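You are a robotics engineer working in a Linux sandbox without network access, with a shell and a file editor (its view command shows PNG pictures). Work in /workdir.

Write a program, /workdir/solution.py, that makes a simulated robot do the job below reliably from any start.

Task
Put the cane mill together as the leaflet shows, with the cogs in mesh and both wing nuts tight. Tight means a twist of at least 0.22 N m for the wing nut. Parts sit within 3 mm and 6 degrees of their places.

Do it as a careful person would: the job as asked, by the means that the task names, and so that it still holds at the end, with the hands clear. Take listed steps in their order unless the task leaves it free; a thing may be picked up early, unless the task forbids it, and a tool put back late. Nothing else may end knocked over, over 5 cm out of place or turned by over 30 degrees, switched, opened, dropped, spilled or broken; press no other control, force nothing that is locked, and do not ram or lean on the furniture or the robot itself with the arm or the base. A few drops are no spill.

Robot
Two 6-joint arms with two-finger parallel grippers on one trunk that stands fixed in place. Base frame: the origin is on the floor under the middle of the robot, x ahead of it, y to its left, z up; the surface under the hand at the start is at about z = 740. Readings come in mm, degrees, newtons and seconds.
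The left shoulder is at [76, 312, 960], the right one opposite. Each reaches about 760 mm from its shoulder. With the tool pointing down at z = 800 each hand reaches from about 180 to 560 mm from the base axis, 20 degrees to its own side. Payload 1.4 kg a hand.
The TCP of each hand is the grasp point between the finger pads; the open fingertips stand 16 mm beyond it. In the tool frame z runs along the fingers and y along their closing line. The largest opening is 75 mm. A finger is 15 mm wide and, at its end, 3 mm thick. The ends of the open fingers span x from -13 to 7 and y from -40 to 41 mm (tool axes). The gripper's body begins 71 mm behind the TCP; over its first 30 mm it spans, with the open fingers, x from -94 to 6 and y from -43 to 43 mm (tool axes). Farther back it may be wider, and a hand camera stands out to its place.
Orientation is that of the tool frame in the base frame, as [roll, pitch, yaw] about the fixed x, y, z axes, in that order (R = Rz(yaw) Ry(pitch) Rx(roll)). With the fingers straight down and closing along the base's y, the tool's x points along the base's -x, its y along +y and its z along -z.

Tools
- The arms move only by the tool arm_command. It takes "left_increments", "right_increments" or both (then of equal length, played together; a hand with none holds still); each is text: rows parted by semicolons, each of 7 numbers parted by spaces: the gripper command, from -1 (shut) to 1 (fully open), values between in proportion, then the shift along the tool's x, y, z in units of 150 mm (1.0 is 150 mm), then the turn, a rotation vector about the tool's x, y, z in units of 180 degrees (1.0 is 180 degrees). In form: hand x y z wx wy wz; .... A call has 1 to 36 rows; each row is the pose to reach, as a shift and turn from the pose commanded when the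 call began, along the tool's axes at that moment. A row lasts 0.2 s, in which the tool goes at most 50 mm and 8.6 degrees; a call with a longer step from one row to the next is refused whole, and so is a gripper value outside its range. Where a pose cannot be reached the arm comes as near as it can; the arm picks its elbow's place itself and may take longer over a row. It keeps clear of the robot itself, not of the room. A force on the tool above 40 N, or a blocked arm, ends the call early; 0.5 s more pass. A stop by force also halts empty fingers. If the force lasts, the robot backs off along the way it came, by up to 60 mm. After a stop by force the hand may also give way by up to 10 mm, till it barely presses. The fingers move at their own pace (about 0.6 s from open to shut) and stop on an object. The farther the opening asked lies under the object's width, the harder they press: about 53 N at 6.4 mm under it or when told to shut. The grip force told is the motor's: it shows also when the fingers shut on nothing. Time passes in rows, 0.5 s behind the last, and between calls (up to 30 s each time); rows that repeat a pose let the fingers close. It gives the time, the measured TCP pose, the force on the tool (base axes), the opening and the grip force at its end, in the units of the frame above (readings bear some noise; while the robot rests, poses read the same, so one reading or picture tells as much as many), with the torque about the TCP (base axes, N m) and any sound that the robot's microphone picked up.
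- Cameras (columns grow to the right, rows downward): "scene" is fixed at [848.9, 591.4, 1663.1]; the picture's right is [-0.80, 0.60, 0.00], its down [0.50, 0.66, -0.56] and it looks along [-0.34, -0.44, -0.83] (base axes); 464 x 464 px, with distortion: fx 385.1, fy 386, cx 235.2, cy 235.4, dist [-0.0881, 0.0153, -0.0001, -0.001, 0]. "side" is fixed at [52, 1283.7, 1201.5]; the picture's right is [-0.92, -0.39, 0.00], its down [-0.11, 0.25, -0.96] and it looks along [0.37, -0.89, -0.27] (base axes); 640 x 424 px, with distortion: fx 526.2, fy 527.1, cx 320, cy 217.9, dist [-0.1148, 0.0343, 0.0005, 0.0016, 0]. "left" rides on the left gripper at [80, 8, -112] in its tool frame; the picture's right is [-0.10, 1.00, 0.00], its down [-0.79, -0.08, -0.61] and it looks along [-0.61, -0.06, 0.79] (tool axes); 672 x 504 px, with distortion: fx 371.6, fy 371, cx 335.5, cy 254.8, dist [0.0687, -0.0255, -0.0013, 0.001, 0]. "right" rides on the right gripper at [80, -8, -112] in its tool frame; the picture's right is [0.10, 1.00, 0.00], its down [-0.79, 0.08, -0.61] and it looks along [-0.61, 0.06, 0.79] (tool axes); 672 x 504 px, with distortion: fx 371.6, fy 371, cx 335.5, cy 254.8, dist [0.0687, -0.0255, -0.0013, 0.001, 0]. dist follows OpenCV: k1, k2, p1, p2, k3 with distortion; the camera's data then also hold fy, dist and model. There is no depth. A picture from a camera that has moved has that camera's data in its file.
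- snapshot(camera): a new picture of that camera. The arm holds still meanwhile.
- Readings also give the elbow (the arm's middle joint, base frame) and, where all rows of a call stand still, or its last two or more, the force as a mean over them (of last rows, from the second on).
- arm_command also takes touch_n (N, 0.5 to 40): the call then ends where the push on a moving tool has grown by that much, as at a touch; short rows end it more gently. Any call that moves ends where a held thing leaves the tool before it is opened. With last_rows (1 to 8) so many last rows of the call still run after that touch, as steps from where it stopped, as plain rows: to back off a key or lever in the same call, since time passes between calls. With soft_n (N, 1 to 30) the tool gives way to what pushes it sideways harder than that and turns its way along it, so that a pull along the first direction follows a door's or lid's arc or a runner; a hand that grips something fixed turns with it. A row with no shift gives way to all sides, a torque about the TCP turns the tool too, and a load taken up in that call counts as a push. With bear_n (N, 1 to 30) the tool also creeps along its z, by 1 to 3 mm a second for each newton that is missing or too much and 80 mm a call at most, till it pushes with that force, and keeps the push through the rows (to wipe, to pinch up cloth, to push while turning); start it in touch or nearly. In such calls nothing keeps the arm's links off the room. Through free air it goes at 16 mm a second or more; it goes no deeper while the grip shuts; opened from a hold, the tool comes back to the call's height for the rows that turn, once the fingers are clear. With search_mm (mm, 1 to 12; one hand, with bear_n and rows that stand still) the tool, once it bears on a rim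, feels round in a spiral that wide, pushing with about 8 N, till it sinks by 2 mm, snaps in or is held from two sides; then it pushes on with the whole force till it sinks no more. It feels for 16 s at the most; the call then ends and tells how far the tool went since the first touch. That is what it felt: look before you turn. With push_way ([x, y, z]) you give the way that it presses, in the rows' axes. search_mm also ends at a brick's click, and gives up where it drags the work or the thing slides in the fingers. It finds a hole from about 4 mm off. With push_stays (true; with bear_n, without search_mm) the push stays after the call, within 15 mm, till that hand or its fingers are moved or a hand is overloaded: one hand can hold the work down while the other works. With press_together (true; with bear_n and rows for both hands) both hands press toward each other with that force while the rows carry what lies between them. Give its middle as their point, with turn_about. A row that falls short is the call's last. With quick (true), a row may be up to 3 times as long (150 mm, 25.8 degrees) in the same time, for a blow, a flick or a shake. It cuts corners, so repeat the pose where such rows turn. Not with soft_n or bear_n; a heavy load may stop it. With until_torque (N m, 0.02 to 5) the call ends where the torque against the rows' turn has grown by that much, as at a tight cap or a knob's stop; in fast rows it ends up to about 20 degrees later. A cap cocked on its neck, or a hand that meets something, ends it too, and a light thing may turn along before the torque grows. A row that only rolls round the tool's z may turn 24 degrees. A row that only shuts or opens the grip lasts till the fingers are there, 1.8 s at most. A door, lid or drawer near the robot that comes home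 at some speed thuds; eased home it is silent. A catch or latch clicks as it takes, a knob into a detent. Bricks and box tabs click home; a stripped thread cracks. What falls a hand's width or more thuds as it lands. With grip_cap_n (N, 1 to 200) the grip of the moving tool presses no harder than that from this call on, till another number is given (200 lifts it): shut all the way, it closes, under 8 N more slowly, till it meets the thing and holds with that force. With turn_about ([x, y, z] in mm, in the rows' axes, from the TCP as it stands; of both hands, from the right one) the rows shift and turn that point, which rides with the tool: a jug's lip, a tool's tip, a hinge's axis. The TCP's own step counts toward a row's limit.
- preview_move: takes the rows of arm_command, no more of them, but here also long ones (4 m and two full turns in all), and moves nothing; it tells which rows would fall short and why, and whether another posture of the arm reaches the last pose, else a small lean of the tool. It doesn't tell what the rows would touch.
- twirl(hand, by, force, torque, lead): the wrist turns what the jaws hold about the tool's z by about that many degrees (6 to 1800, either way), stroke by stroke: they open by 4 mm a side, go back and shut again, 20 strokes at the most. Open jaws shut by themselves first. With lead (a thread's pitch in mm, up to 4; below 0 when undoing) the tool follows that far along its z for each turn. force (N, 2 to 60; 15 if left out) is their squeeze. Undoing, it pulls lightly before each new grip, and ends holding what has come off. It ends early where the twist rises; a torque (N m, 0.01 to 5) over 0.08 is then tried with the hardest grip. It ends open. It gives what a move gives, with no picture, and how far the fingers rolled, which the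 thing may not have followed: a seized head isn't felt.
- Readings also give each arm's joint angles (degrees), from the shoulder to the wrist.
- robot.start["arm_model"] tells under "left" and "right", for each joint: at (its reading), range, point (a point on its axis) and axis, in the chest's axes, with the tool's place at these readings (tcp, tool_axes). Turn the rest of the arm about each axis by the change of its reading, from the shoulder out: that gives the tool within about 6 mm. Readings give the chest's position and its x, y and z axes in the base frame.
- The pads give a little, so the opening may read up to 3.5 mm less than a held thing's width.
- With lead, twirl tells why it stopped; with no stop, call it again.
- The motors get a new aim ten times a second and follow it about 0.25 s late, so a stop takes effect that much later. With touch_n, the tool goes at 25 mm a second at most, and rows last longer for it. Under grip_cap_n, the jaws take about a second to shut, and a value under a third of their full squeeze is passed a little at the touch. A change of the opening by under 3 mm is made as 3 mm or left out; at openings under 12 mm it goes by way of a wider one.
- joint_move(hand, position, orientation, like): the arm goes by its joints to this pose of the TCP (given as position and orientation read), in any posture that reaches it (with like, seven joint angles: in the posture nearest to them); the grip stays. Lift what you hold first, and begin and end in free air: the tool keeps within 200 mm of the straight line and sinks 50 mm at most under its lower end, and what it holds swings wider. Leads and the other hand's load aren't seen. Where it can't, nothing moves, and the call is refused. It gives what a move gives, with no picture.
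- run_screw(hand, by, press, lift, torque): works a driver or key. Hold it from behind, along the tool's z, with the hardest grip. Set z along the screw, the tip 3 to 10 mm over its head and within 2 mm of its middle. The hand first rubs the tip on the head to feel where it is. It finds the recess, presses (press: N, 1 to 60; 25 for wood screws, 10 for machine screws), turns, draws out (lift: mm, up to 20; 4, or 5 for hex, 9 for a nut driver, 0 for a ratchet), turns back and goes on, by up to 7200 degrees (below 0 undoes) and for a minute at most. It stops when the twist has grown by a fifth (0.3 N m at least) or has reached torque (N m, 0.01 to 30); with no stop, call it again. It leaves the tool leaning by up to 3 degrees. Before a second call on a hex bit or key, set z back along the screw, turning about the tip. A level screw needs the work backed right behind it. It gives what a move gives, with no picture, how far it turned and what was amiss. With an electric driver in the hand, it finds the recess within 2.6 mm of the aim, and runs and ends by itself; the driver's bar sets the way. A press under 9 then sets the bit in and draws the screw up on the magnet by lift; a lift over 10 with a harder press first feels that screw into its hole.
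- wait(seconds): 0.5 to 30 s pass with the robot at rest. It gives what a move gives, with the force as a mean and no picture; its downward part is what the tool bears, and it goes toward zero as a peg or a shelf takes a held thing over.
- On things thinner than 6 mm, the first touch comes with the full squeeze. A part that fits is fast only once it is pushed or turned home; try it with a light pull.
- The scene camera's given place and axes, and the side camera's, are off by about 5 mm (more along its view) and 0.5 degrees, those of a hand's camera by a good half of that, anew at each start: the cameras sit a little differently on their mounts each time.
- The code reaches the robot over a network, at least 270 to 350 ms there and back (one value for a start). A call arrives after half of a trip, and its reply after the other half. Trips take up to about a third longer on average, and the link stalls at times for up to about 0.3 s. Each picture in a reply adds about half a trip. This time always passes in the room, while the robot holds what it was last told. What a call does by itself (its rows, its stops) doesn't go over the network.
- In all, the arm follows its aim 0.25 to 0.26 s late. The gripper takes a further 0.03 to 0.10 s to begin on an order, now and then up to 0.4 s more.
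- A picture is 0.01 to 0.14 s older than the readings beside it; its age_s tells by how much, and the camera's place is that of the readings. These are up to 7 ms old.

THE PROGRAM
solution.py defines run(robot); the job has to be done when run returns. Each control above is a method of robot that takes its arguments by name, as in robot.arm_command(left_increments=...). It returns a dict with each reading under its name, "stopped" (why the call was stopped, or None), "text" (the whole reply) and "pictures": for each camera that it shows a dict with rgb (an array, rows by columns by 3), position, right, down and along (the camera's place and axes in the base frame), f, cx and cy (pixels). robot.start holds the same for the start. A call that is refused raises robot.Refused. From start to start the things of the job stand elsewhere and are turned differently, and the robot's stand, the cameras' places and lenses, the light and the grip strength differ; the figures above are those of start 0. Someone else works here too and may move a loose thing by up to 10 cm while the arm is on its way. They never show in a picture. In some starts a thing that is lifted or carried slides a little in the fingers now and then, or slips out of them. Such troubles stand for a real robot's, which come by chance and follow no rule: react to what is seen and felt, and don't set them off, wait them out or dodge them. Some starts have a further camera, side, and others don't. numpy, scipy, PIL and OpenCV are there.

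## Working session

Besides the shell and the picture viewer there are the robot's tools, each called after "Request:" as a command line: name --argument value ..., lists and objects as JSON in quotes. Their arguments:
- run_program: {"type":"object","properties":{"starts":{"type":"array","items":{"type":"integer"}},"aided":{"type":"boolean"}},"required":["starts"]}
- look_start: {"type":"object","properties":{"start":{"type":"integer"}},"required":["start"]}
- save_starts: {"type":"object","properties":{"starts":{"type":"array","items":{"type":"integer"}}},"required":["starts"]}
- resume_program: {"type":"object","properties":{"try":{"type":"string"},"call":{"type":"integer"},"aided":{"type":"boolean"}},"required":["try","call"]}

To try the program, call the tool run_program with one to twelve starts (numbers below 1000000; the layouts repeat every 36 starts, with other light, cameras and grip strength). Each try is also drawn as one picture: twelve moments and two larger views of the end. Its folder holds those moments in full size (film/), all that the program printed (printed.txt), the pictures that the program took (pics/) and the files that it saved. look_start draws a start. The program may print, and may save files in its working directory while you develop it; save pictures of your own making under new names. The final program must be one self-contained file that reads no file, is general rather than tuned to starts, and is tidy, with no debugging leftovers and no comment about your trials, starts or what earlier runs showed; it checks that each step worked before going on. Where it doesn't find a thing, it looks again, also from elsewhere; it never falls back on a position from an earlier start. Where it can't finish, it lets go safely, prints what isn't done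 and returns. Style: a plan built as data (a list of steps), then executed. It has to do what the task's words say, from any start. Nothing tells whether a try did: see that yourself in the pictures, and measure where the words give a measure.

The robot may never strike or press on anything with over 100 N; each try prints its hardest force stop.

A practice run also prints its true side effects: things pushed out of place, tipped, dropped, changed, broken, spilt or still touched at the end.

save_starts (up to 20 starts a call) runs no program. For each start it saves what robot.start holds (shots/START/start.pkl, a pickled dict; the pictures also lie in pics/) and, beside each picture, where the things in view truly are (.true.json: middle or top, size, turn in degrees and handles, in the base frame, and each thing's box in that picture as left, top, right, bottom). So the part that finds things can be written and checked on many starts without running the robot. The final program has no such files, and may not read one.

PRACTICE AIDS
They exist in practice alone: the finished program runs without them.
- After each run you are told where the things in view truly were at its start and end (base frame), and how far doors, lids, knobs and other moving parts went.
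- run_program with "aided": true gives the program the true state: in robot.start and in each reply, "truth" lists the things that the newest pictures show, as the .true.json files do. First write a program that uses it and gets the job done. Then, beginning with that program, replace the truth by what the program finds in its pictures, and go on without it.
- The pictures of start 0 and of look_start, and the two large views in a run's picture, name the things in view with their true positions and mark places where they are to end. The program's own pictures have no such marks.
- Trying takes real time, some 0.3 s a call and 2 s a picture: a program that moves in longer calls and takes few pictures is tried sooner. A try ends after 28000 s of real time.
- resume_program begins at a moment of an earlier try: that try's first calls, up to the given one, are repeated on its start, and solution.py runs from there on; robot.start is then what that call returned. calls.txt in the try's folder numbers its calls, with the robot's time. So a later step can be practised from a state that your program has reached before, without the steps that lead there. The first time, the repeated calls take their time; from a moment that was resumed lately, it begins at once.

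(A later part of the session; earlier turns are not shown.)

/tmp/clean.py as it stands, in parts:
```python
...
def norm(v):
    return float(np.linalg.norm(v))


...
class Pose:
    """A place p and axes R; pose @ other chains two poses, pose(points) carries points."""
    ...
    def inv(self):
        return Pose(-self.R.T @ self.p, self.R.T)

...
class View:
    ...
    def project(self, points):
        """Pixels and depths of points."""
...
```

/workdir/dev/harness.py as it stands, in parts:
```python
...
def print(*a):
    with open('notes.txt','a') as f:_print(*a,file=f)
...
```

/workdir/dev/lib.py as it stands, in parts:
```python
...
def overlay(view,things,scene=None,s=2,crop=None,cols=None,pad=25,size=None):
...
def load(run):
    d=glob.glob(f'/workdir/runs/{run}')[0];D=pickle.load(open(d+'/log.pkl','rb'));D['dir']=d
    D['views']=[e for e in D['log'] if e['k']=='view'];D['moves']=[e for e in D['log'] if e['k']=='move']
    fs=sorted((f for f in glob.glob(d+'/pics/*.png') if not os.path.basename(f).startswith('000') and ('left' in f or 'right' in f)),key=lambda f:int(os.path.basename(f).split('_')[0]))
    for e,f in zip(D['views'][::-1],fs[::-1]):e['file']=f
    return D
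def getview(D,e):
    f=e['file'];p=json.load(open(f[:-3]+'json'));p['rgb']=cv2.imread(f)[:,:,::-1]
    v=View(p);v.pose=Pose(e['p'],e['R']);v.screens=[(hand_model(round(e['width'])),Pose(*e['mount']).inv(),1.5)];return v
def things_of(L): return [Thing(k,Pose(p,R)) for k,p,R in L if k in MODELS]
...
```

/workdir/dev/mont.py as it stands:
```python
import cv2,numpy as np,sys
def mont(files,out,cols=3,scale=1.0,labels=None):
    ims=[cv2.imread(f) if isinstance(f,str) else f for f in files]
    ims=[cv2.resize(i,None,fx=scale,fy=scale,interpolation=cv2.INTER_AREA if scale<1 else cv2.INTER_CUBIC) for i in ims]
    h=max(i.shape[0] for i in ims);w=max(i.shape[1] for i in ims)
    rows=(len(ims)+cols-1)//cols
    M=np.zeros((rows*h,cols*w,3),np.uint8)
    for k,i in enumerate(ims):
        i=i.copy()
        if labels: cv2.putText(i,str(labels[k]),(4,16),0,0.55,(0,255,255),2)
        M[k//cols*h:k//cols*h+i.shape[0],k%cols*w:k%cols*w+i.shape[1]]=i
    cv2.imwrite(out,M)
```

```bash
cd /workdir; diff src_028/j_grasp.py src/j_grasp.py; diff src_028/k_put.py src/k_put.py; diff src_028/y_plan.py src/y_plan.py; diff src_028/f_arm.py src/f_arm.py;  diff src_028/c_models.py src/c_models.py
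```

```text
3a4
> TAKING = (0, 50)                                        # heights over a thing that the hand which takes it has to reach
14a16,17
>     bank: float = 0.0                               # at 90 degrees, the fingers close along the thing's axis
>     spare: float = 8.0                              # room beside each open finger
18c21
<         R = aimed(heading, pitch)
---
>         R = aimed(heading, pitch, self.bank)
21a25,29
> def end_to_end(length, pad=TIP):
>     """The grips on both ends of a thing that lies on its side."""
>     return [Grip((0, 0, length / 2), length, pad, cost=4, rough=True, bank=bank) for bank in (-90, 90)]
> 
> 
23,26c31,37
<     "bush": [Grip((0, 0, 17), 28, TIP), Grip((0, 0, 2.5), 20, TIP, cost=3, rough=True)],
<     "side roller": [Grip((0, 0, 104), 12, PAD)],
<     "drive roller": [Grip((0, 0, 106), 12, PAD)],
<     "post": [Grip((0, 0, 56), 30, PAD, SQUARE), Grip((0, 0, 68), 30, PAD, SQUARE, 1), Grip((0, 0, 60), 30, TIP, SQUARE, 3)],
---
>     "bush": [Grip((0, 0, 17), 28, TIP), Grip((0, 0, 14.5), 28, TIP, cost=2, rough=True),
>              Grip((0, 0, 3), 19.5, TIP, cost=3, rough=True), *end_to_end(19),
>              *[Grip((0, 0, 11), 30, TIP, cost=12, rough=True, bank=bank) for bank in (-60, -30, 30, 60)]],
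>     "side roller": [Grip((0, 0, 104), 12, PAD), Grip((0, 0, 48), 44, TIP, cost=3, rough=True)],
>     "drive roller": [Grip((0, 0, 106), 12, PAD), Grip((0, 0, 48), 44, TIP, cost=3, rough=True)],
>     "post": [Grip((0, 0, 56), 30, PAD, SQUARE), Grip((0, 0, 68), 30, PAD, SQUARE, 1), Grip((0, 0, 60), 30, TIP, SQUARE, 3),
>              Grip((0, 0, 41), 30, TIP, SQUARE, 3, True)],
29,30c40,42
<               *[Grip((0, y, 45), 66, TIP, CROSSWISE, 3, True) for y in (-4, 4)]],
<     "strainer": [Grip((0, 0, 18), 44, TIP), Grip((0, 0, 21), 44, TIP, cost=1), Grip((0, 0, 8), 44, TIP, cost=3, rough=True)],
---
>               *[Grip((0, y, 45), 66, TIP, CROSSWISE, 3, True) for y in (-3, 3)], *end_to_end(62, END)],
>     "strainer": [Grip((0, 0, 18), 44, TIP), Grip((0, 0, 21), 44, TIP, cost=1), Grip((0, 0, 8), 44, TIP, cost=3, rough=True),
>                  *end_to_end(24, (0, 0, 22))],
32,35c44,47
<               Grip((60, 0, 9), 16, TIP, LENGTHWISE, 3)],
<     "grip": [Grip((0, 0, 26), 25, PAD), Grip((0, 0, 28), 25, TIP, cost=3)],
<     "wing nut": [Grip((0, 0, 10), 16.4, TIP, LENGTHWISE),
<                  *[Grip((0, y, 15), 43, END, CROSSWISE, 7, True) for y in (-3, 3)]],
---
>               Grip((60, 0, 9), 15.4, TIP, LENGTHWISE, 3), Grip((0, 0, 20), 26, END, CROSSWISE, 4, True), *end_to_end(23)],
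>     "grip": [Grip((0, 0, 26), 25, PAD), Grip((0, 0, 28), 25, TIP, cost=3), *end_to_end(46)],
>     "wing nut": [Grip((0, 0, 10), 16.4, TIP, LENGTHWISE), *end_to_end(11, END),
>                  *[Grip((0, y, 15), 43, END, CROSSWISE, 7, True) for y in (-3, 0, 3)]],
46a59
>     final: bool = True      # not to a stop on the way
53,61c66,105
< def plan_hold(cell, arm, thing, start, goal, step=None):
<     """The best way for this arm to carry the thing from start to the goal: a step's place, or one on the table."""
<     rise, let_go = (max(step.entry, step.via[2]), step.let_go) if step else (20.0, 0.0)
<     ends, others = (start, goal.shifted(UP * let_go)), cell.besides(thing)
< 
<     @functools.lru_cache(None)
<     def strain(end, grip, heading, pitch):
<         tool = ends[end] @ grip.tool(heading, pitch)
<         if abs(tool.R[2, 1]) > 0.12 or tool.R[2, 2] > -0.3 or tool.R[2, 0] > 0.65:
---
> def cheapest(holds):
>     return min(filter(None, holds), key=lambda hold: hold.cost, default=None)
> 
> 
> def least_gap(points, things):
>     return min(thing.model.gaps(thing.pose.inv()(points)).min() for thing in things)
> 
> 
> def resting_places(cell, thing, stance, period):
>     """Poses in this stance, turned in various ways, on free table near the middle."""
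>     others, skin = cell.besides(thing), thing.model.skin(9)
>     spots = sorted(itertools.product(range(330, 640, 20), range(-440, 441, 40)),
>                    key=lambda spot: norm(np.subtract(spot, cell.bed.pose((0, -155, 0))[:2]) * (1.5, 1)))
>     for yaw in range(0, period, 30):
>         turned = upright(0, 0, TABLE, cell.bed.pose.yaw + yaw) @ stance
>         for spot in spots:
>             pose = turned.shifted((*(spot - turned(thing.model.middle)[:2]), 0))
>             points = pose(skin)
>             if points[:, 0].min() > NEAR_EDGE + 25 and least_gap(points, others) > 28:
>                 yield pose
>                 break
> 
> 
> class Planner:
>     """Finds how the hands can carry one thing to a step's place, with all others standing as they do.
> 
>     At a stop on the table the thing changes hands, is turned, or is stood up by a quarter turn.
>     """
> 
>     def __init__(self, cell, thing, step):
>         self.cell, self.thing, self.step, self.others = cell, thing, step, cell.besides(thing)
>         self.place = cell.bed.pose @ step.place
>         self.grips = GRIPS[thing.kind] + [grip._replace(spare=4.0, cost=grip.cost + 8) for grip in GRIPS[thing.kind]]
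>         for name in ("strain", "squeeze", "takings", "stops", "onward"):
>             setattr(self, name, functools.lru_cache(None)(getattr(self, name)))
> 
>     def strain(self, arm, pose, heights, grip, heading, pitch):
>         """The cost of the arm's posture with this grip, which it has to keep at these heights over the pose."""
>         R = pose.R @ aimed(heading, pitch, grip.bank)
>         if abs(R[2, 1]) > (0.45 if heights == TAKING else 0.12) or R[2, 2] > -0.3 or R[2, 0] > 0.72:
62a107
>         tool = pose @ grip.tool(heading, pitch)
64c109,122
<         if abs(roll) > HIGHEST[5] + 5:
---
>         room = -1 if abs(roll) > HIGHEST[5] + 5 else min(arm.room(tool.shifted(UP * height)) for height in heights)
>         awkward = abs(roll) / 40 + abs(lean) / 25 + 2.2 * abs(R[2, 0] / R[2, 2]) + 20 * abs(R[2, 1])
>         return np.inf if room < 1 else 30 / (room + 1) + awkward + 60 * max(R[2, 0] - 0.55, -R[2, 0] - 0.77, 0)
> 
>     def squeeze(self, arm, pose, heights, grip, heading, pitch):
>         """The cost of how near the open hand comes to the thing itself and to others."""
>         tool, taking = grip.tool(heading, pitch), heights == TAKING
>         own = hand_balls(2 * round(gape(grip.width, grip.spare if taking else 5) / 2), arm.side)
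>         for height in (0, 6, 12) if taking else (0,):
>             if (self.thing.model.gaps(tool(own[:, :3]) + height * pose.R[2]) - own[:, 3] - 6 * (own[:, 2] < -60)).min() < 1:
>                 return np.inf
>         postures = [arm.posture_for((pose @ tool).shifted(UP * (heights[0] + height))) for height in (0, 12, 25, 45)]
>         opening = gape(grip.width, grip.spare if taking else 4)
>         if self.cell.clearances(arm, postures[:1], self.others, opening)[0] < -2:
66,67c124,125
<         room = min(arm.room(tool.shifted(UP * height)) for height in (0, rise + 18 - let_go if end else 50))
<         return np.inf if room < 1 else 30 / (room + 1) + abs(roll) / 40 + abs(lean) / 25 + 2.2 * abs(tool.R[2, 0] / tool.R[2, 2])
---
>         gap = self.cell.clearances(arm, postures, self.others, opening, tips=False).min()
>         return np.inf if gap < 1.5 else 24 / min(gap, 12) - 2
69,94c127,184
<     @functools.lru_cache(None)
<     def squeeze(end, grip, heading, pitch):
<         balls, tool = hand_balls(2 * round(gape(grip.width, 5) / 2), arm.side), grip.tool(heading, pitch)
<         if (thing.model.gaps(tool(balls[:, :3])) - balls[:, 3] - 6 * (balls[:, 2] < -60)).min() < 1:
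<             return np.inf
<         postures = [arm.posture_for((ends[end] @ tool).shifted(UP * height)) for height in (0, 12, 25, 45)]
<         opening = gape(grip.width, 4 if end else 8)
<         gap = cell.clearances(arm, postures, others, opening, tips=False).min()
<         return np.inf if gap < 1.5 or cell.clearances(arm, postures[:1], others, opening)[0] < -2 else 24 / min(gap, 12) - 2
< 
<     ways, period = [], PERIODS.get(thing.kind, 10)
<     grips = [grip for grip in GRIPS[thing.kind] if not (step and grip.rough)]
<     for grip, pitch in itertools.product(grips, range(-180, 180, 5)):
<         for heading in grip.headings:
<             first = grip.cost + strain(0, grip, heading, pitch)
<             for spin in range(0, 360, period) if first < np.inf else ():
<                 cost = first + strain(1, grip, (heading + spin) % 360, pitch)
<                 ways += [(cost, grip, heading, pitch, spin)] * int(cost < np.inf)
<     best, least = None, np.inf
<     for cost, grip, heading, pitch, spin in sorted(ways, key=lambda way: way[0]):
<         if cost < least:
<             cost += squeeze(0, grip, heading, pitch)
<         if cost < least:
<             cost += squeeze(1, grip, (heading + spin) % 360, pitch)
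<         if cost < least:
<             best, least = Hold(cost, arm, thing, grip, grip.tool(heading, pitch), goal @ upright(0, 0, 0, spin)), cost
---
>     def takings(self, arm, start):
>         """The ways (cost, grip, heading, pitch) in which the arm reaches the thing."""
>         ways = [(grip.cost + self.strain(arm, start, TAKING, grip._replace(spare=0, cost=0), *way), grip, *way)
>                 for grip in self.grips for way in itertools.product(grip.headings, [0] if grip.bank else range(-180, 180, 5))]
>         return sorted((way for way in ways if way[0] < np.inf), key=lambda way: way[0])
> 
>     def hold(self, arm, start, goal, final=True):
>         """The best way for this arm to carry the thing from start to the goal: the step's place, or a stop.
> 
>         A thing that is tipped on the way to a stop may be let go while it still leans.
>         """
>         step, kind, best, least = self.step, self.thing.kind, None, np.inf
>         heights = (step.let_go, max(step.entry, step.via[2]) + 18) if final else (0, 38)
>         slack = 0 if final or abs(start.tilt - goal.tilt) < 30 else LEANS.get(kind, 0)
>         for first, grip, heading, pitch in self.takings(arm, start):
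>             if first > least or final and grip.rough:
>                 continue
>             plain, leans = grip._replace(spare=0, cost=0), {0} if grip.bank else {0, slack, -slack}
>             ends = [((heading + spin) % 360, pitch + lean) for spin in range(0, 360, PERIODS.get(kind, 10)) for lean in leans]
>             costs = [first + self.strain(arm, goal, heights, plain, *end) + 2 * (end[1] != pitch) for end in ends]
>             for cost, end in sorted(zip(costs, ends)):
>                 if cost < least:
>                     cost += self.squeeze(arm, start, TAKING, grip, heading, pitch)
>                 if cost < least:
>                     cost += self.squeeze(arm, goal, heights, plain, *end)
>                 if cost < least:
>                     tool = grip.tool(heading, pitch)
>                     best, least = Hold(cost, arm, self.thing, grip, tool, goal @ grip.tool(*end) @ tool.inv(), final), cost
>         return best
> 
>     def stops(self, lying):
>         kind = self.thing.kind
>         period = 360 if lying else PERIODS.get(kind, 30) * (not kind.endswith("roller"))
>         return [pose for stance in STANCES[kind][lying:][:1] for pose in resting_places(self.cell, self.thing, stance, period)]
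> 
>     def onward(self, start, count):
>         """The best first carry from this pose by way of so many stops at the most, at the cost of the whole way."""
>         arms = self.cell.arms
>         if not count:
>             return cheapest(self.hold(arms[hand], start, self.place) for hand in self.step.hands)
>         best = self.onward(start, count - 1)
>         if not best or best.cost > (25 if start.tilt > 45 else 13):
>             for stop in self.stops(False) + (self.stops(True) if start.tilt > 45 and start is self.thing.pose else []):
>                 rest, toll = self.onward(stop, count - 1), 6 if stop.tilt > 45 else 2
>                 if rest and (not best or rest.cost + toll + 2 < best.cost):
>                     hold = cheapest(self.hold(arm, start, stop, False) for arm in arms.values())
>                     weight = 0.3 if start.tilt < 45 else 0.8
>                     best = cheapest([best, hold and hold._replace(cost=rest.cost + toll + weight * hold.cost)])
>         return best
> 
> 
> def plan_carry(cell, step, things):
>     """The next carry of one of the things on its way to the step's place, or None."""
>     planners = [Planner(cell, thing, step) for thing in things]
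>     for count in range(4):
>         best = cheapest(planner.onward(planner.thing.pose, count) for planner in planners)
>         if best and (best.cost < 13 or count > 1 or count and best.cost < 40):
>             break
98,101d187
< def cheapest(holds):
<     return min(filter(None, holds), key=lambda hold: hold.cost, default=None)
< 
< 
124c210
<     arm.slide(over(25), opening=gape(width, 8), rest=2)
---
>     arm.slide(over(25), opening=gape(width, hold.grip.spare), rest=2)
133,134c219,220
<     if abs(arm.width - width + 1) > 3.5:
<         arm.slacken(gape(max(width, arm.width), 8))
---
>     if not (0.55 * width if hold.grip.rough else width - 4.5) < arm.width < width + 2.5:
>         arm.slacken(gape(max(width, arm.width), hold.grip.spare))
138c224
<     if len(hold.grip.headings) <= len(SQUARE):
---
>     if len(hold.grip.headings) <= len(SQUARE) or hold.grip.bank:
139a226
>     thing.haunts = [thing.pose, hold.goal]
147c234
<         if min(other.model.gaps(other.pose.inv()(skin + UP * rise)).min() for other in others) > 3:
---
>         if least_gap(skin + UP * rise, others) > 3:
156c243
<     arm.held, thing.pose = None, pose
---
>     arm.held, thing.pose, thing.haunts = None, pose, []
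18c18
< TRIES = 10
---
> TRIES = 12
47c47
<     Each further try aims a little to another side, and the later ones also feel round for the hole.
---
>     Each further try aims a little farther out, to another side.
51c51
<     offset = (0.4 * np.eye(3) + 0.7 * min(count, 2) * rot_z(137 * count - 137)) @ outward / norm(outward)
---
>     offset = (0.4 * np.eye(3) + 0.85 * count ** 0.55 * rot_z(137 * count - 137)) @ outward / norm(outward)
59,60c59,60
<     miss = arm.aim(arm.grasp.p, mouth.shifted(offset + UP * entry) @ arm.grasp.inv(), 0.7, YAW_PLAY.get(step.kind))
<     note("aimed", miss, floor, mouth)
---
>     arm.aim(arm.grasp.p, mouth.shifted(offset + UP * entry) @ arm.grasp.inv(), 0.7, YAW_PLAY.get(step.kind))
>     note("aimed", floor, mouth)
65,67d64
<     if count >= 3 and count % 2 and height() > entry - 4.5:
<         arm.send([arm.sent] * 2, bear_n=4, search_mm=5, push_way=list(-arm.tool.R[2]))
<         note("searched", mouth)
76c73
<     return height() < min(floor + 4, entry - 4.5) and norm(((arm.tool @ arm.grasp).p - goal.p)[:2]) < 7
---
>     return height() < min(floor + 4, entry - 4.5) and norm(((arm.tool @ arm.grasp).p - goal.p)[:2]) < 9
109c106
<         fit(views, [thing], cell.things, {thing: loose(1, 1, 2, 1, 1, 3 * (thing.kind in PERIODS))}, (4, 3, 2, 1.5, 1, 1))
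---
>         fit(views, [thing], cell.things, {thing: loose(1, 1, 2, 2, 2, 3 * (thing.kind in PERIODS))}, (4, 3, 2, 1.5, 1, 1))
111c108
<     support, thing.pose = max(found, key=lambda pair: pair[0])
---
>     support, thing.pose = best_of(found)
6,9c6,9
<     Step("strainer", fit_part, "strainer", upright(*RECESS, -9), 9, let_go=3),
<     Step("left lower bush", fit_part, "bush", upright(LEFT, 0, -11.3), 11.3, let_go=4),
<     Step("middle lower bush", fit_part, "bush", upright(MIDDLE, 0, -11.3), 11.3, let_go=4),
<     Step("right lower bush", fit_part, "bush", upright(RIGHT, 0, -11.3), 11.3, let_go=4),
---
>     Step("strainer", fit_part, "strainer", upright(*RECESS, -9.8), 9.8, let_go=4),
>     Step("left lower bush", fit_part, "bush", upright(LEFT, 0, -10.5), 10.5, let_go=4),
>     Step("middle lower bush", fit_part, "bush", upright(MIDDLE, 0, -10.5), 10.5, let_go=4),
>     Step("right lower bush", fit_part, "bush", upright(RIGHT, 0, -10.5), 10.5, let_go=4),
12,14c12,14
<     Step("right roller", fit_part, "side roller", upright(RIGHT, 0, -8, 15), 15, ("right lower bush",)),
<     Step("drive roller", fit_part, "drive roller", upright(MIDDLE, 0, -8), 15, ("middle lower bush",), via=(-9, 0, 0)),
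<     Step("left roller", fit_part, "side roller", upright(LEFT, 0, -8, 15), 15, ("left lower bush",), via=(-7, 0, 0)),
---
>     Step("right roller", fit_part, "side roller", upright(RIGHT, 0, -7.2, 15), 14.7, ("right lower bush",)),
>     Step("drive roller", fit_part, "drive roller", upright(MIDDLE, 0, -7.2), 14.7, ("middle lower bush",), via=(-9, 0, 0)),
>     Step("left roller", fit_part, "side roller", upright(LEFT, 0, -7.2, 15), 14.7, ("left lower bush",), via=(-7, 0, 0)),
23,29c23,29
<     Step("right upper bush", fit_part, "bush", upright(RIGHT, 0, 88.5), 16.5, ("right roller", "beam"), let_go=4),
<     Step("middle upper bush", fit_part, "bush", upright(MIDDLE, 0, 88.5), 49.5, ("drive roller", "beam"), let_go=4),
<     Step("left upper bush", fit_part, "bush", upright(LEFT, 0, 88.5), 16.5, ("left roller", "beam"), let_go=4),
<     Step("crank", fit_part, "crank", upright(MIDDLE, 0, 122), 16, ("drive roller",)),
<     Step("crank square", square_up, "crank", upright(MIDDLE, 0, 122), onto=("crank",), hands=("right",)),
<     Step("grip", fit_part, "grip", upright(118, 0, 134), 31, ("crank",)),
<     Step("crank still square", square_up, "crank", upright(MIDDLE, 0, 122), onto=("crank", "grip"), hands=("right",)),
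---
>     Step("right upper bush", fit_part, "bush", upright(RIGHT, 0, 89.5), 15.5, ("right roller", "beam"), let_go=4),
>     Step("middle upper bush", fit_part, "bush", upright(MIDDLE, 0, 89.5), 48.5, ("drive roller", "beam"), let_go=4),
>     Step("left upper bush", fit_part, "bush", upright(LEFT, 0, 89.5), 15.5, ("left roller", "beam"), let_go=4),
>     Step("crank", fit_crank, "crank", upright(MIDDLE, 0, 123.3), 14.7, ("drive roller",)),
>     Step("crank square", square_up, "crank", upright(MIDDLE, 0, 123.3), onto=("crank",), hands=("right",)),
>     Step("grip", fit_part, "grip", upright(PIN, 0, 131.5), 31, ("crank",)),
>     Step("crank still square", square_up, "crank", upright(MIDDLE, 0, 123.3), onto=("crank", "grip"), hands=("right",)),
61,64c61,64
< @functools.lru_cache(4000)
< def aimed(heading, pitch):
<     """The tool's axes with the fingers closing level and leaning by pitch toward the heading."""
<     return rot_z(heading) @ rot_y(-pitch) @ np.diag([-1.0, 1, -1])
---
> @functools.lru_cache(8000)
> def aimed(heading, pitch, bank=0):
>     """The tool's axes with the fingers leaning by pitch toward the heading; without bank, they close level."""
>     return rot_z(heading) @ rot_x(bank) @ rot_y(-pitch) @ np.diag([-1.0, 1, -1])
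256c256
<         for count in range(4):
---
>         for _ in range(3):
261,262c261,262
<             if count == 3 or norm(miss[:2]) < within and abs(miss[3]) < (spin_within or np.inf):
<                 return norm(miss[:2])
---
>             if norm(miss[:2]) < within and abs(miss[3]) < (spin_within or np.inf):
>                 break
303,308c303,310
<     def find_mount(self, view):
<         """Fits the camera's place on the hand to the outline of the fingers in its picture."""
<         hand, pose, screens = Thing("hand", Pose(), finger_outline(self.width)), view.pose, view.screens
<         view.pose, view.screens = self.mount, []
<         fit([view], [hand], [], {view: loose(3, 3, 4, 0.1, 0.1, 0.1)}, (10, 8, 6, 4, 3, 2, 1.5, 1, 1))
<         self.mount, view.pose, view.screens = view.pose, pose, screens
---
>     def find_mount(self):
>         """Fits the camera's place on the hand to the outline of the fingers in its first picture."""
>         view, hand, found = View(self.first_picture), Thing("hand", Pose(), finger_outline(self.width)), []
>         for shift in itertools.product((0, -4, 4), (0, -3, 3), (0, -7, 7)):
>             view.pose = self.mount @ Pose(shift)
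>             fit([view], [hand], [], {view: loose(3, 3, 4, 0.1, 0.1, 0.1)}, (8, 6, 4, 3, 2, 1.5, 1, 1))
>             found.append((edge_support([view], hand, [])[0] - 0.003 * norm(view.pose.p - self.mount.p), view.pose))
>         self.mount = best_of(found)[1]
312c314
<         places, _, tool = chain(posture + self.errors[:6] + self.errors[6:12] * own_weight(posture))
---
>         places = chain(posture + self.errors[:6] + self.errors[6:12] * own_weight(posture))[0]
6c6
< BED_HEIGHT = 34.0
---
> BED_HEIGHT, PIN = 34.0, 120.2
21c21,22
<     return Model(Round(8.2, 0, 11, weights=(0.2, 0.3, 1), step=1.5), Rim(4.45, 11, weight=2, step=1.5), *wings)
---
>     return Model(Round(8.2, 0, 11, weights=(0.2, 0.3, 1), step=1.5), Rim(4.45, 11, weight=2, step=1.5),
>                  Rim(4.45, 0, weight=2, step=1.5, faces_up=False), *wings)
23a25,31
> def guide():
>     window = [(14.4 * np.cos(angle), 38.3 + 14.4 * np.sin(angle)) for angle in np.linspace(0, 2 * np.pi, 17)]
>     return Model(box((-33, 33), (-7, 7), (0, 62)), *[Wire([(x, y, z) for x, z in window], 0.7, 3) for y in (-7, 7)])
> 
> 
> SHEET = (-211, 0, 0), (211, 0, 0), (211, 143, 260), (-211, 143, 260)
> SQUARE_END = box((-4.3, 4.3), (-4.3, 4.3), (130, 146), floor=131, step=2)
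30c38
<     "leaflet": Model(Block([(x, y, z) for x in (-218, 218) for y, z in ((-85, 0), (85, 0), (0, 285))], step=8)),
---
>     "leaflet": Model(Block([*SHEET, (-211, 150, 0), (211, 150, 0)], weight=0), Wire([*SHEET, SHEET[0]], step=12)),
32,33c40,41
<     "bush": Model(Round(10, 0, 12, weights=(0.5, 1, 0), step=2), Round(14, 12, 19, weights=(1, 1, 1), step=2),
<                   Rim(7, 19, weight=0.4)),
---
>     "bush": Model(Round(8.3, 0, 1, top_radius=9.75, weights=(0.5, 0, 0.3), step=2), Round(9.75, 1, 10.5, weights=(0, 1, 0), step=2),
>                   Round(14, 10.5, 19, weights=(1, 1, 1), step=2), Rim(6.7, 19, sunk=1.2), Rim(6.55, 0, faces_up=False, sunk=0.5)),
35,37c43,44
<     "drive roller": roller(Round(6, 86, 130, weights=(0, 1, 0)),
<                            box((-4.3, 4.3), (-4.3, 4.3), (130, 146), floor=131, step=2)),
<     "post": Model(box((-15, 15), (-15, 15), (0, 82)), Rim(4.8, 82)),
---
>     "drive roller": roller(Round(6, 86, 130, weights=(0, 1, 0)), SQUARE_END),
>     "post": Model(box((-15, 15), (-15, 15), (0, 82)), Rim(4.8, 82), Rim(4.8, 0, faces_up=False)),
40c47
<     "guide": Model(box((-33, 33), (-7, 7), (0, 62))),
---
>     "guide": guide(),
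42,43c49,50
<     "crank": Model(box((-13, 13), (-13, 13), (0, 23), step=2), box((13, 128), (-8, 8), (0, 12)),
<                    Round(4, 12, 43, (118, 0))),
---
>     "crank": Model(box((-13.1, 13.1), (-13, 13), (0, 23), step=2), box((13.1, 130), (-7.7, 7.7), (0.3, 12.3)),
>                    Round(4, 12.3, 42.8, (PIN, 0))),
45c52
<                   Round(13.1, 39.5, 46, top_radius=7.9, weights=(0.3, 1, 1), step=2)),
---
>                   Round(13.1, 39.5, 46, top_radius=7.9, weights=(0.3, 1, 1), step=2), Rim(4.7, 0, faces_up=False)),
50,51c57
< PERIODS = {"bed": 360, "leaflet": 180, "rack": 180, "side roller": 30, "drive roller": 90, "post": 90,
<            "beam": 180, "guide": 180, "crank": 360, "wing nut": 180}
---
> PERIODS = {"side roller": 30, "drive roller": 90, "post": 90, "beam": 180, "guide": 180, "crank": 360, "wing nut": 180}
56,58c62,63
< def stance(kind, about_y, about_x=0):
<     """The pose in which a thing that is tipped over by these angles rests on the level z = 0."""
<     R = rot_y(about_y) @ rot_x(about_x)
---
> def laid(kind, R):
>     """The pose in which a thing with these axes touches the level z = 0."""
63,66c68,76
< STANCES = {kind: [stance(kind, *angles) for angles in ((0,), *others)] for kind, others in {
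<     "bush": ((90,), (72,), (180,)), "strainer": ((90,), (180,)), "grip": ((87,),), "post": ((90,),), "beam": (),
<     "side roller": ((83,),), "drive roller": ((83,),), "guide": ((0, 90), (90,)), "crank": ((0, 90), (0, -90)),
<     "wing nut": ((0, 105), (180,))}.items()}
---
> STANCES = {kind: [laid(kind, R) for R in (np.eye(3), *others)] for kind, others in {
>     "bush": (rot_y(90), rot_y(67), rot_y(180)), "strainer": (rot_y(90), rot_y(180)), "grip": (rot_y(87),),
>     "post": (rot_y(90),), "beam": (), "guide": (rot_x(90), rot_y(90)),
>     "side roller": (rot_y(84) @ rot_z(15),), "drive roller": (rot_y(84) @ rot_z(15),),
>     "crank": (rot_y(2.5) @ rot_x(90), rot_y(2.5) @ rot_x(-90), rot_y(-8.5) @ rot_x(180)),
>     "wing nut": (rot_x(90), rot_x(120), rot_x(180))}.items()}
> 
> # How far a part may lean when it is let go, and still rock back into its stance.
> LEANS = {"bush": 20, "strainer": 20, "wing nut": 20, "crank": 20, "grip": 10, "post": 10, "guide": 5}
74d83
<     "leaflet": ((-0.25, -0.02), (0.02, 0.3), (0.15, 2)),
```

```bash
cd /workdir/dev; cat vw.py lg.py; cat /tmp/p4.py; python3 vw.py 031_start135 383,384,387,388 
```

```text
from lib import *
D=load(sys.argv[1]);calls=[int(c) for c in sys.argv[2].split(',')];size=int(sys.argv[3]) if len(sys.argv)>3 else 448;ims=[]
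for c in calls:
    e=min(D['views'],key=lambda e:abs(e['call']-c));v=getview(D,e);T=things_of(e['things'] or [])
    im=overlay(v,T,s=size/672) if T and len(sys.argv)<5 else cv2.resize(v.rgb[:,:,::-1],None,fx=size/672,fy=size/672,interpolation=cv2.INTER_AREA);cv2.putText(im,str(e['call']),(4,16),0,.5,(0,255,255),1);ims.append(im)
n=max(1,1400//size);ims+=[0*ims[0]]*(-len(ims)%n if len(ims)>n else 0)
cv2.imwrite('m0.png',np.vstack([np.hstack(ims[i:i+n]) for i in range(0,len(ims),n)]))
from lib import *
D=load(sys.argv[1]);a,b=int(sys.argv[2]),int(sys.argv[3]);B=Pose(*D['bed'])
np.set_printoptions(precision=1)
for e in D['log']:
    if a<=e['call']<=b:
        if e['k']=='view':print(e['call'],'view',os.path.basename(e['file']),e['caller'][-2:])
        else:print(e['call'],round(e['t']),e['arm'][0],e['caller'][-2:],e['rows'],'at',B.inv()(e['tool']),'w',e['width'],'lead',e['sent']-e['q'],'bias',e['bias'],'F',np.array(e['force']),*[t[:60] for t in e['text']])
import sys;sys.path.insert(0,'/workdir/dev')
from lib import *
# run calls x,y,z radius_mm
D=load(sys.argv[1]);P=np.array(eval(sys.argv[3]),float);R=float(sys.argv[4]);ims=[]
for c in map(int,sys.argv[2].split(',')):
    e=min(D['views'],key=lambda e:abs(e['call']-c));v=getview(D,e);uv=v.project(P)[0];r=v.focal[0]*R/norm(P-v.pose.p)
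    v.rgb=np.uint8(255*(v.rgb/255.)**.75);im=overlay(v,[],crop=(uv[0]-r,uv[1]-r,uv[0]+r,uv[1]+r),size=280)[::-1,::-1][:280,:280].copy();cv2.putText(im,f"{e['call']} d{norm(P-v.pose.p):.0f}",(4,16),0,.5,(0,255,255),1);ims.append(im)
ims+=[0*ims[0]]*(-len(ims)%5 if len(ims)>5 else 0)
cv2.imwrite('/workdir/dev/m0.png',np.vstack([np.hstack(ims[i:i+5]) for i in range(0,len(ims),5)]))
```

View /workdir/dev/m0.png

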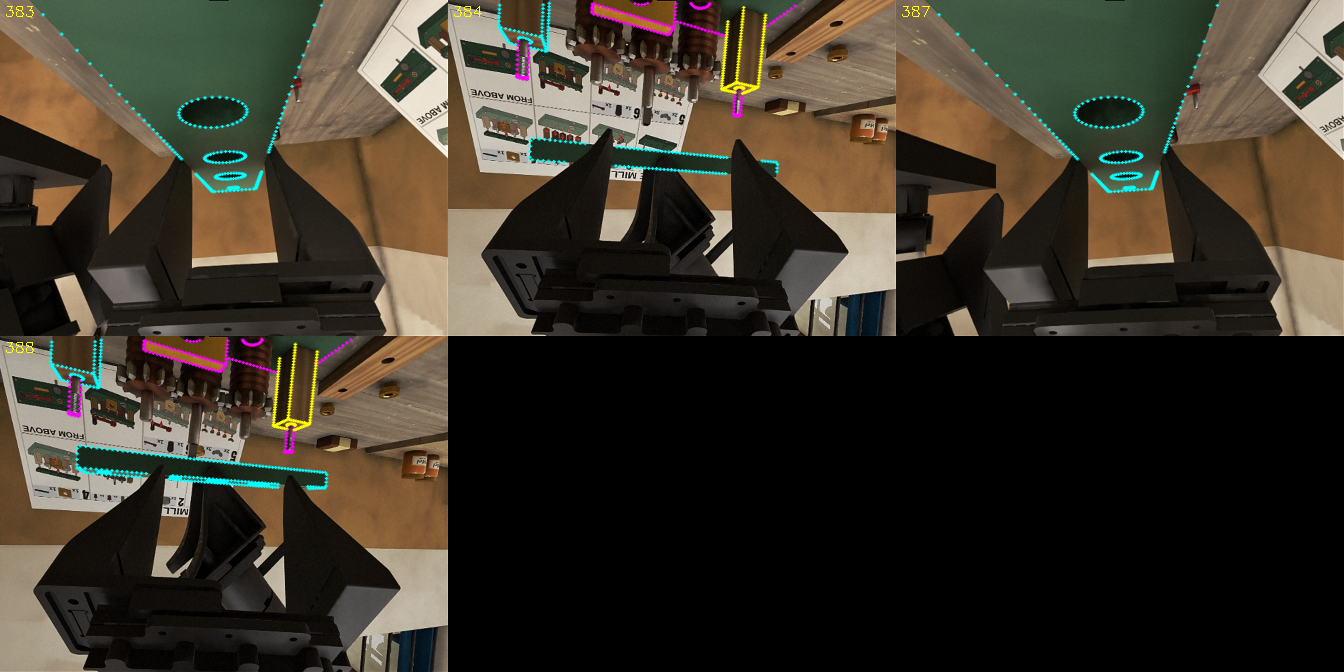

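```bash
cd /workdir/dev; python3 - <<'E'
from lib import *
D=load('031_start135');B=Pose(*D['bed']);P=B((0,0,135));ims=[]
for c in (383,384,387,388,396,397,405,406,423,424):
    e=min(D['views'],key=lambda e:abs(e['call']-c));v=getview(D,e);uv=v.project(P)[0];r=v.focal[0]*40/norm(P-v.pose.p)
    v.rgb=np.uint8(255*(v.rgb/255.)**.6);im=overlay(v,[],crop=(uv[0]-r,uv[1]-r,uv[0]+r,uv[1]+r),size=280)[::-1,::-1][:280,:280].copy();cv2.putText(im,f"{e['call']}",(4,16),0,.5,(0,255,255),1);ims.append(im)
    print(c,B.inv()(v.pose.p))
cv2.imwrite('m0.png',np.vstack([np.hstack(ims[i:i+5]) for i in range(0,len(ims),5)]))
E
python3 lg.py 031_start135 380 400
```

```text
383 [-154.19    7.08  219.03]
384 [  61.73 -258.26  178.52]
387 [-150.39    9.28  188.28]
388 [  61.66 -258.59  177.99]
396 [-151.3     7.89  186.87]
397 [  61.73 -259.18  176.84]
405 [-145.83   11.2   181.24]
406 [  61.62 -259.49  176.  ]
423 [-152.34    6.73  186.94]
424 [-152.34    6.73  186.94]
380 898 l ['slide', 'follow'] 8 at [  17.1 -169.6   30.1] w 43.8 lead [-0.1 -2.9 -2.3 -0.7  1.5 -0.2] bias [-0.  -0.2 -0.5  0.2  0.1 -0.1] F [ 0.  -0.5 -6.9]
381 903 l ['travel', 'follow'] 20 at [-20.   -0.5 184.5] w 43.8 lead [ 0.4  0.7 -3.5  0.5  2.7  0.4] bias [-0.  -0.2 -0.5  0.2  0.1 -0.1] F [-4.   0.3 -5.5]
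382 910 r ['travel', 'follow'] 22 at [   9.9 -125.8  173.1] w 74.9 lead [ 0.2  0.9  0.6 -1.3  0.5  0.4] bias [-0.1 -0.  -0.1 -0.  -0.1 -0.1] F [-0.3 -0.5  0.8]
383 view 430_left.png ['look', 'picture']
384 view 431_right.png ['look', 'picture']
385 913 l ['slide', 'follow'] 6 at [-21.5  -1.6 167.9] w 43.8 lead [-0.2 -2.5 -2.  -0.6  2.7  0.4] bias [-0.  -0.1 -0.6  0.3  0.2 -0.1] F [ 5.2 -1.2 -3.7]
386 916 l ['slide', 'follow'] 7 at [-17.5   1.6 158.3] w 43.8 lead [ 0.2 -2.1  0.3 -1.5  1.5  0.4] bias [-0.  -0.1 -0.6  0.3  0.2 -0.1] F [ 4.7 -0.1  0.2]
387 view 434_left.png ['look', 'picture']
388 view 435_right.png ['look', 'picture']
389 920 l ['feel_in', 'aim'] 9 at [-18.3  -0.8 158.5] w 43.8 lead [-0.  -1.7 -1.5 -1.   0.8 -0.2] bias [-0.  -0.1 -0.6  0.3  0.2 -0.1] F [-0.1  0.1 -4.8]
390 922 l ['feel_in', 'aim'] 9 at [-18.5   2.  158.6] w 43.8 lead [ 0.  -1.8 -1.3 -0.7  1.  -0. ] bias [-0.  -0.1 -0.6  0.3  0.2 -0.1] F [-1.   0.  -4.5]
391 925 l ['feel_in', 'aim'] 9 at [-18.7   1.1 158.7] w 43.8 lead [-0.  -1.5 -2.  -0.3  0.7 -0.1] bias [-0.  -0.1 -0.6  0.3  0.2 -0.1] F [ 3.7 -0.8 -3.3]
392 929 l ['feel_in', 'sink'] 13 at [-14.1   2.7 156.8] w 43.8 lead [ 0.1  2.2 -1.  -0.1  0.4 -0.1] bias [-0.  -0.1 -0.6  0.3  0.2 -0.1] F [-4.3  2.6  0.8]
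393 930 l ['feel_in', 'press'] 5 at [ -9.8   4.5 155.5] w 43.8 lead [ 0.   3.2  0.6  1.4 -2.6 -0.1] bias [-0.  -0.1 -0.6  0.3  0.2 -0.1] F [-5.3  2.2  6.3]
394 932 l ['slide', 'follow'] 2 at [ -8.    5.3 158.7] w 43.8 lead [-0.3 -3.   0.  -1.6  0.8 -0.1] bias [-0.  -0.1 -0.6  0.3  0.2 -0.1] F [ 3.4  0.  -3.5]
395 934 l ['slide', 'follow'] 7 at [-17.1   1.6 158. ] w 43.8 lead [ 0.1 -2.  -0.   0.3 -0.5  0.4] bias [-0.  -0.1 -0.6  0.3  0.2 -0.1] F [ 4.2 -0.4 -0.1]
396 view 444_left.png ['look', 'picture']
397 view 445_right.png ['look', 'picture']
398 938 l ['feel_in', 'aim'] 9 at [-18.1   0.9 158.6] w 43.8 lead [ 0.1 -1.7 -1.4 -0.9  1.  -0.1] bias [-0.  -0.1 -0.6  0.3  0.2 -0.1] F [ 3.7  0.  -2.8]
399 941 l ['feel_in', 'aim'] 9 at [-18.2   1.1 158.6] w 43.8 lead [-0.  -1.7 -1.7 -0.7  0.7 -0. ] bias [-0.  -0.1 -0.6  0.3  0.2 -0.1] F [ 3.3 -1.5 -3.2]
400 944 l ['feel_in', 'aim'] 9 at [-18.4   1.2 158.6] w 43.8 lead [-0.  -1.9 -1.3 -0.8  0.6 -0.2] bias [-0.  -0.1 -0.6  0.3  0.2 -0.1] F [-0.9  0.5 -5. ]
```

View /workdir/dev/m0.png

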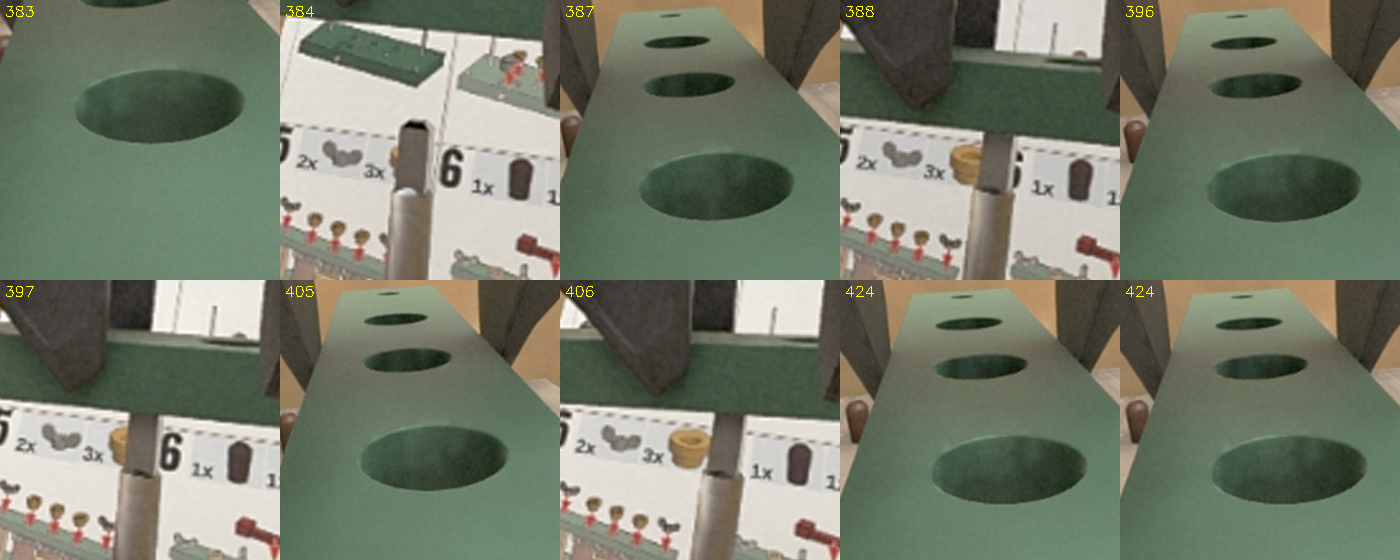

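```bash
cd /workdir/dev; cat lib.py; python3 - <<'E'
from lib import *
D=load('031_start135');B=Pose(*D['bed']);P=B((0,0,135));ims=[]
for c in (384,388):
  for ov in (0,1):
    e=min(D['views'],key=lambda e:abs(e['call']-c));v=getview(D,e);T=things_of(e['things'])
    uv=v.project(P)[0];r=v.focal[0]*150/norm(P-v.pose.p)
    v.rgb=np.uint8(255*(v.rgb/255.)**.6);im=overlay(v,T if ov else [],crop=(uv[0]-r,uv[1]-r*.4,uv[0]+r,uv[1]+r*.25),size=1300)[::-1,::-1].copy();ims.append(im[:400,:1290])
    print([(t.kind,B.inv()(t.pose.p).round(1),round(t.pose.tilt,1)) for t in T])
cv2.imwrite('m0.png',np.vstack(ims[1:]))
E
```

```text
"""loads the source pieces as one namespace"""
import glob,sys,os
os.environ.setdefault('OPENBLAS_NUM_THREADS','1')
for _f in sorted(glob.glob('/workdir/src/[a-y]_*.py')): exec(compile(open(_f).read(),_f,'exec'),globals())
sys.path.insert(0,'/workdir/dev')
import pickle
from mont import mont
np.set_printoptions(suppress=True,linewidth=200,precision=2)
def overlay(view,things,scene=None,s=2,crop=None,cols=None,pad=25,size=None):
    allp=[]
    for t in things:
        p,tn,w=visible_edges(view,t,scene or things)
        allp.append(view.project(t.pose(p))[0])
    if crop=='auto':
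        a=np.vstack(allp) if sum(map(len,allp)) else np.array([[300,200.]]);c=(a.min(0)+a.max(0))/2;r=(a.max(0)-a.min(0)).max()/2+pad;crop=(c[0]-r,c[1]-r,c[0]+r,c[1]+r)
    x0,y0,x1,y1=crop or (0,0,*view.size)
    if size: s=size/(x1-x0)
    M=np.array([[s,0,-x0*s],[0,s,-y0*s]],float)
    im=cv2.warpAffine(np.ascontiguousarray(view.rgb[:,:,::-1]),M,(int(round((x1-x0)*s)),int(round((y1-y0)*s))),flags=cv2.INTER_CUBIC)
    for k,uv in enumerate(allp):
        for u in uv: cv2.circle(im,tuple(int(v) for v in (u-[x0,y0])*s*16),16,(cols or [(255,0,255),(255,255,0),(0,255,255)])[k%len(cols or 'abc')],-1,cv2.LINE_AA,4)
    return im
def dimfit(views,build,D,free,cams=None,reaches=(4,3,2,1.5,1,1,.8,.8),prior=3.0,camsig=(1,.2),verbose=True,poses=None):
    """build(D)->list of things (or build(D,i) per view); fits D[free] and camera poses"""
    P0=[v.pose for v in views];D0=dict(D);n=len(free);nc=len(views) if cams else 0
    for reach in reaches:
        T=build(D);Td=[build({**D,k:D[k]+1e-3}) for k in free]
        H=np.zeros((n+6*nc,)*2);g=np.zeros(n+6*nc);res=[]
        for i,v in enumerate(views):
            Ti=T[i] if isinstance(T[0],list) else T;Tdi=[x[i] if isinstance(T[0],list) else x for x in Td]
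            for j,t in enumerate(Ti):
                if getattr(t,'passive',False):continue
                p,tn,w=t.model.edges(t.pose.inv()(v.pose.p));k=w>0;P=t.pose(p);k[k]=v.shows(P[k],Ti)
                if k.sum()<3:continue
                uv,nn,off,conf=match_edges(v,P[k],tn[k]@t.pose.R.T,reach);sl=edge_slopes(v,P[k],nn)
                J=np.zeros((k.sum(),n+6*nc))
                for a,x in enumerate(Tdi):
                    p2=x[j].pose(x[j].model.edges(x[j].pose.inv()(v.pose.p))[0])
                    if len(p2)==len(P):
                        d=(p2[k]-P[k])/1e-3
                        if len(d) and abs(d).max()<20:J[:,a]=(d*sl).sum(1)
                if cams:J[:,n+6*i:n+6*i+6]=-step_slopes(sl,P[k],v.pose.p)
                W=w[k]*conf/(1+(off/(0.5*reach))**2)**2/0.5**2
                H+=J.T@(J*W[:,None]);g+=J.T@(W*off);res.append(off[conf>.5])
        pw=np.r_[np.full(n,prior**-2.),np.tile([camsig[0]**-2.]*3+[camsig[1]**-2.]*3,nc)]
        e=np.r_[[D[k]-D0[k] for k in free],np.ravel([v.pose.minus(p) for v,p in zip(views,P0)][:nc])]
        H+=np.diag(pw);d=np.linalg.solve(H,g-pw*e)
        for a,k in enumerate(free):D[k]+=d[a]
        for i in range(nc):views[i].pose=views[i].pose.nudged(d[n+6*i:n+6*i+6])
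    sd=np.sqrt(np.diag(np.linalg.inv(H)))
    if verbose:print('med|res|',np.median(abs(np.concatenate(res))).round(3),' '.join(f'{k}={D[k]:.2f}({s:.2f})' for k,s in zip(free,sd)))
    return D
import json
def load(run):
    d=glob.glob(f'/workdir/runs/{run}')[0];D=pickle.load(open(d+'/log.pkl','rb'));D['dir']=d
    D['views']=[e for e in D['log'] if e['k']=='view'];D['moves']=[e for e in D['log'] if e['k']=='move']
    fs=sorted((f for f in glob.glob(d+'/pics/*.png') if not os.path.basename(f).startswith('000') and ('left' in f or 'right' in f)),key=lambda f:int(os.path.basename(f).split('_')[0]))
    for e,f in zip(D['views'][::-1],fs[::-1]):e['file']=f
    return D
def getview(D,e):
    f=e['file'];p=json.load(open(f[:-3]+'json'));p['rgb']=cv2.imread(f)[:,:,::-1]
    v=View(p);v.pose=Pose(e['p'],e['R']);v.screens=[(hand_model(round(e['width'])),Pose(*e['mount']).inv(),1.5)];return v
def things_of(L): return [Thing(k,Pose(p,R)) for k,p,R in L if k in MODELS]
NAMES={'brass bush':'bush','long drive roller':'drive roller','side roller':'side roller','mill post':'post','green top beam':'beam','cane guide':'guide','juice strainer':'strainer','red crank':'crank','crank grip':'grip'}
def truth(s,bed=None):
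    T=json.load(open(f'/workdir/shots/{s%36}/pics/000_scene.true.json'));T=T.get('things',T);out=[]
    W=(bed@upright(520,40,774,-90).inv()) if bed else Pose()
    for t in T:
        k=NAMES[t['name']];p=upright(*t['centre'][:2],t['foot_top_z'][0],t['yaw'])
        if k=='crank':p=p@upright(-57.5,0,0)
        out.append(Thing(k,W@p))
    R=[t for t in out if t.kind=='drive roller']
    if R: out.append(Thing('rack',R[0].pose@upright(0,0,-6,90)))
    return out
def survey_views(D):
    V=[]
    for e in D['views']:
        v=getview(D,e)
        if abs(v.on_level([[336,120]],774)[0][1])>220:V.append(v)
    return V
[('bed', array([0., 0., 0.]), 0.0), ('post', array([111.1,   0.4,  -0.9]), 0.0), ('post', array([-112.3,    0.6,   -0.4]), 0.0), ('guide', array([ 25.7, -43.2,   0. ]), 0.0), ('beam', array([-30.2,   1.5, 166.7]), 1.0)]
[('bed', array([0., 0., 0.]), 0.0), ('post', array([111.1,   0.4,  -0.9]), 0.0), ('post', array([-112.3,    0.6,   -0.4]), 0.0), ('guide', array([ 25.7, -43.2,   0. ]), 0.0), ('beam', array([-30.2,   1.5, 166.7]), 1.0)]
[('bed', array([0., 0., 0.]), 0.0), ('post', array([111.1,   0.4,  -0.9]), 0.0), ('post', array([-112.3,    0.6,   -0.4]), 0.0), ('guide', array([ 25.7, -43.2,   0. ]), 0.0), ('beam', array([-25. ,   3.3, 139.5]), 1.9)]
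[('bed', array([0., 0., 0.]), 0.0), ('post', array([111.1,   0.4,  -0.9]), 0.0), ('post', array([-112.3,    0.6,   -0.4]), 0.0), ('guide', array([ 25.7, -43.2,   0. ]), 0.0), ('beam', array([-25. ,   3.3, 139.5]), 1.9)]
```

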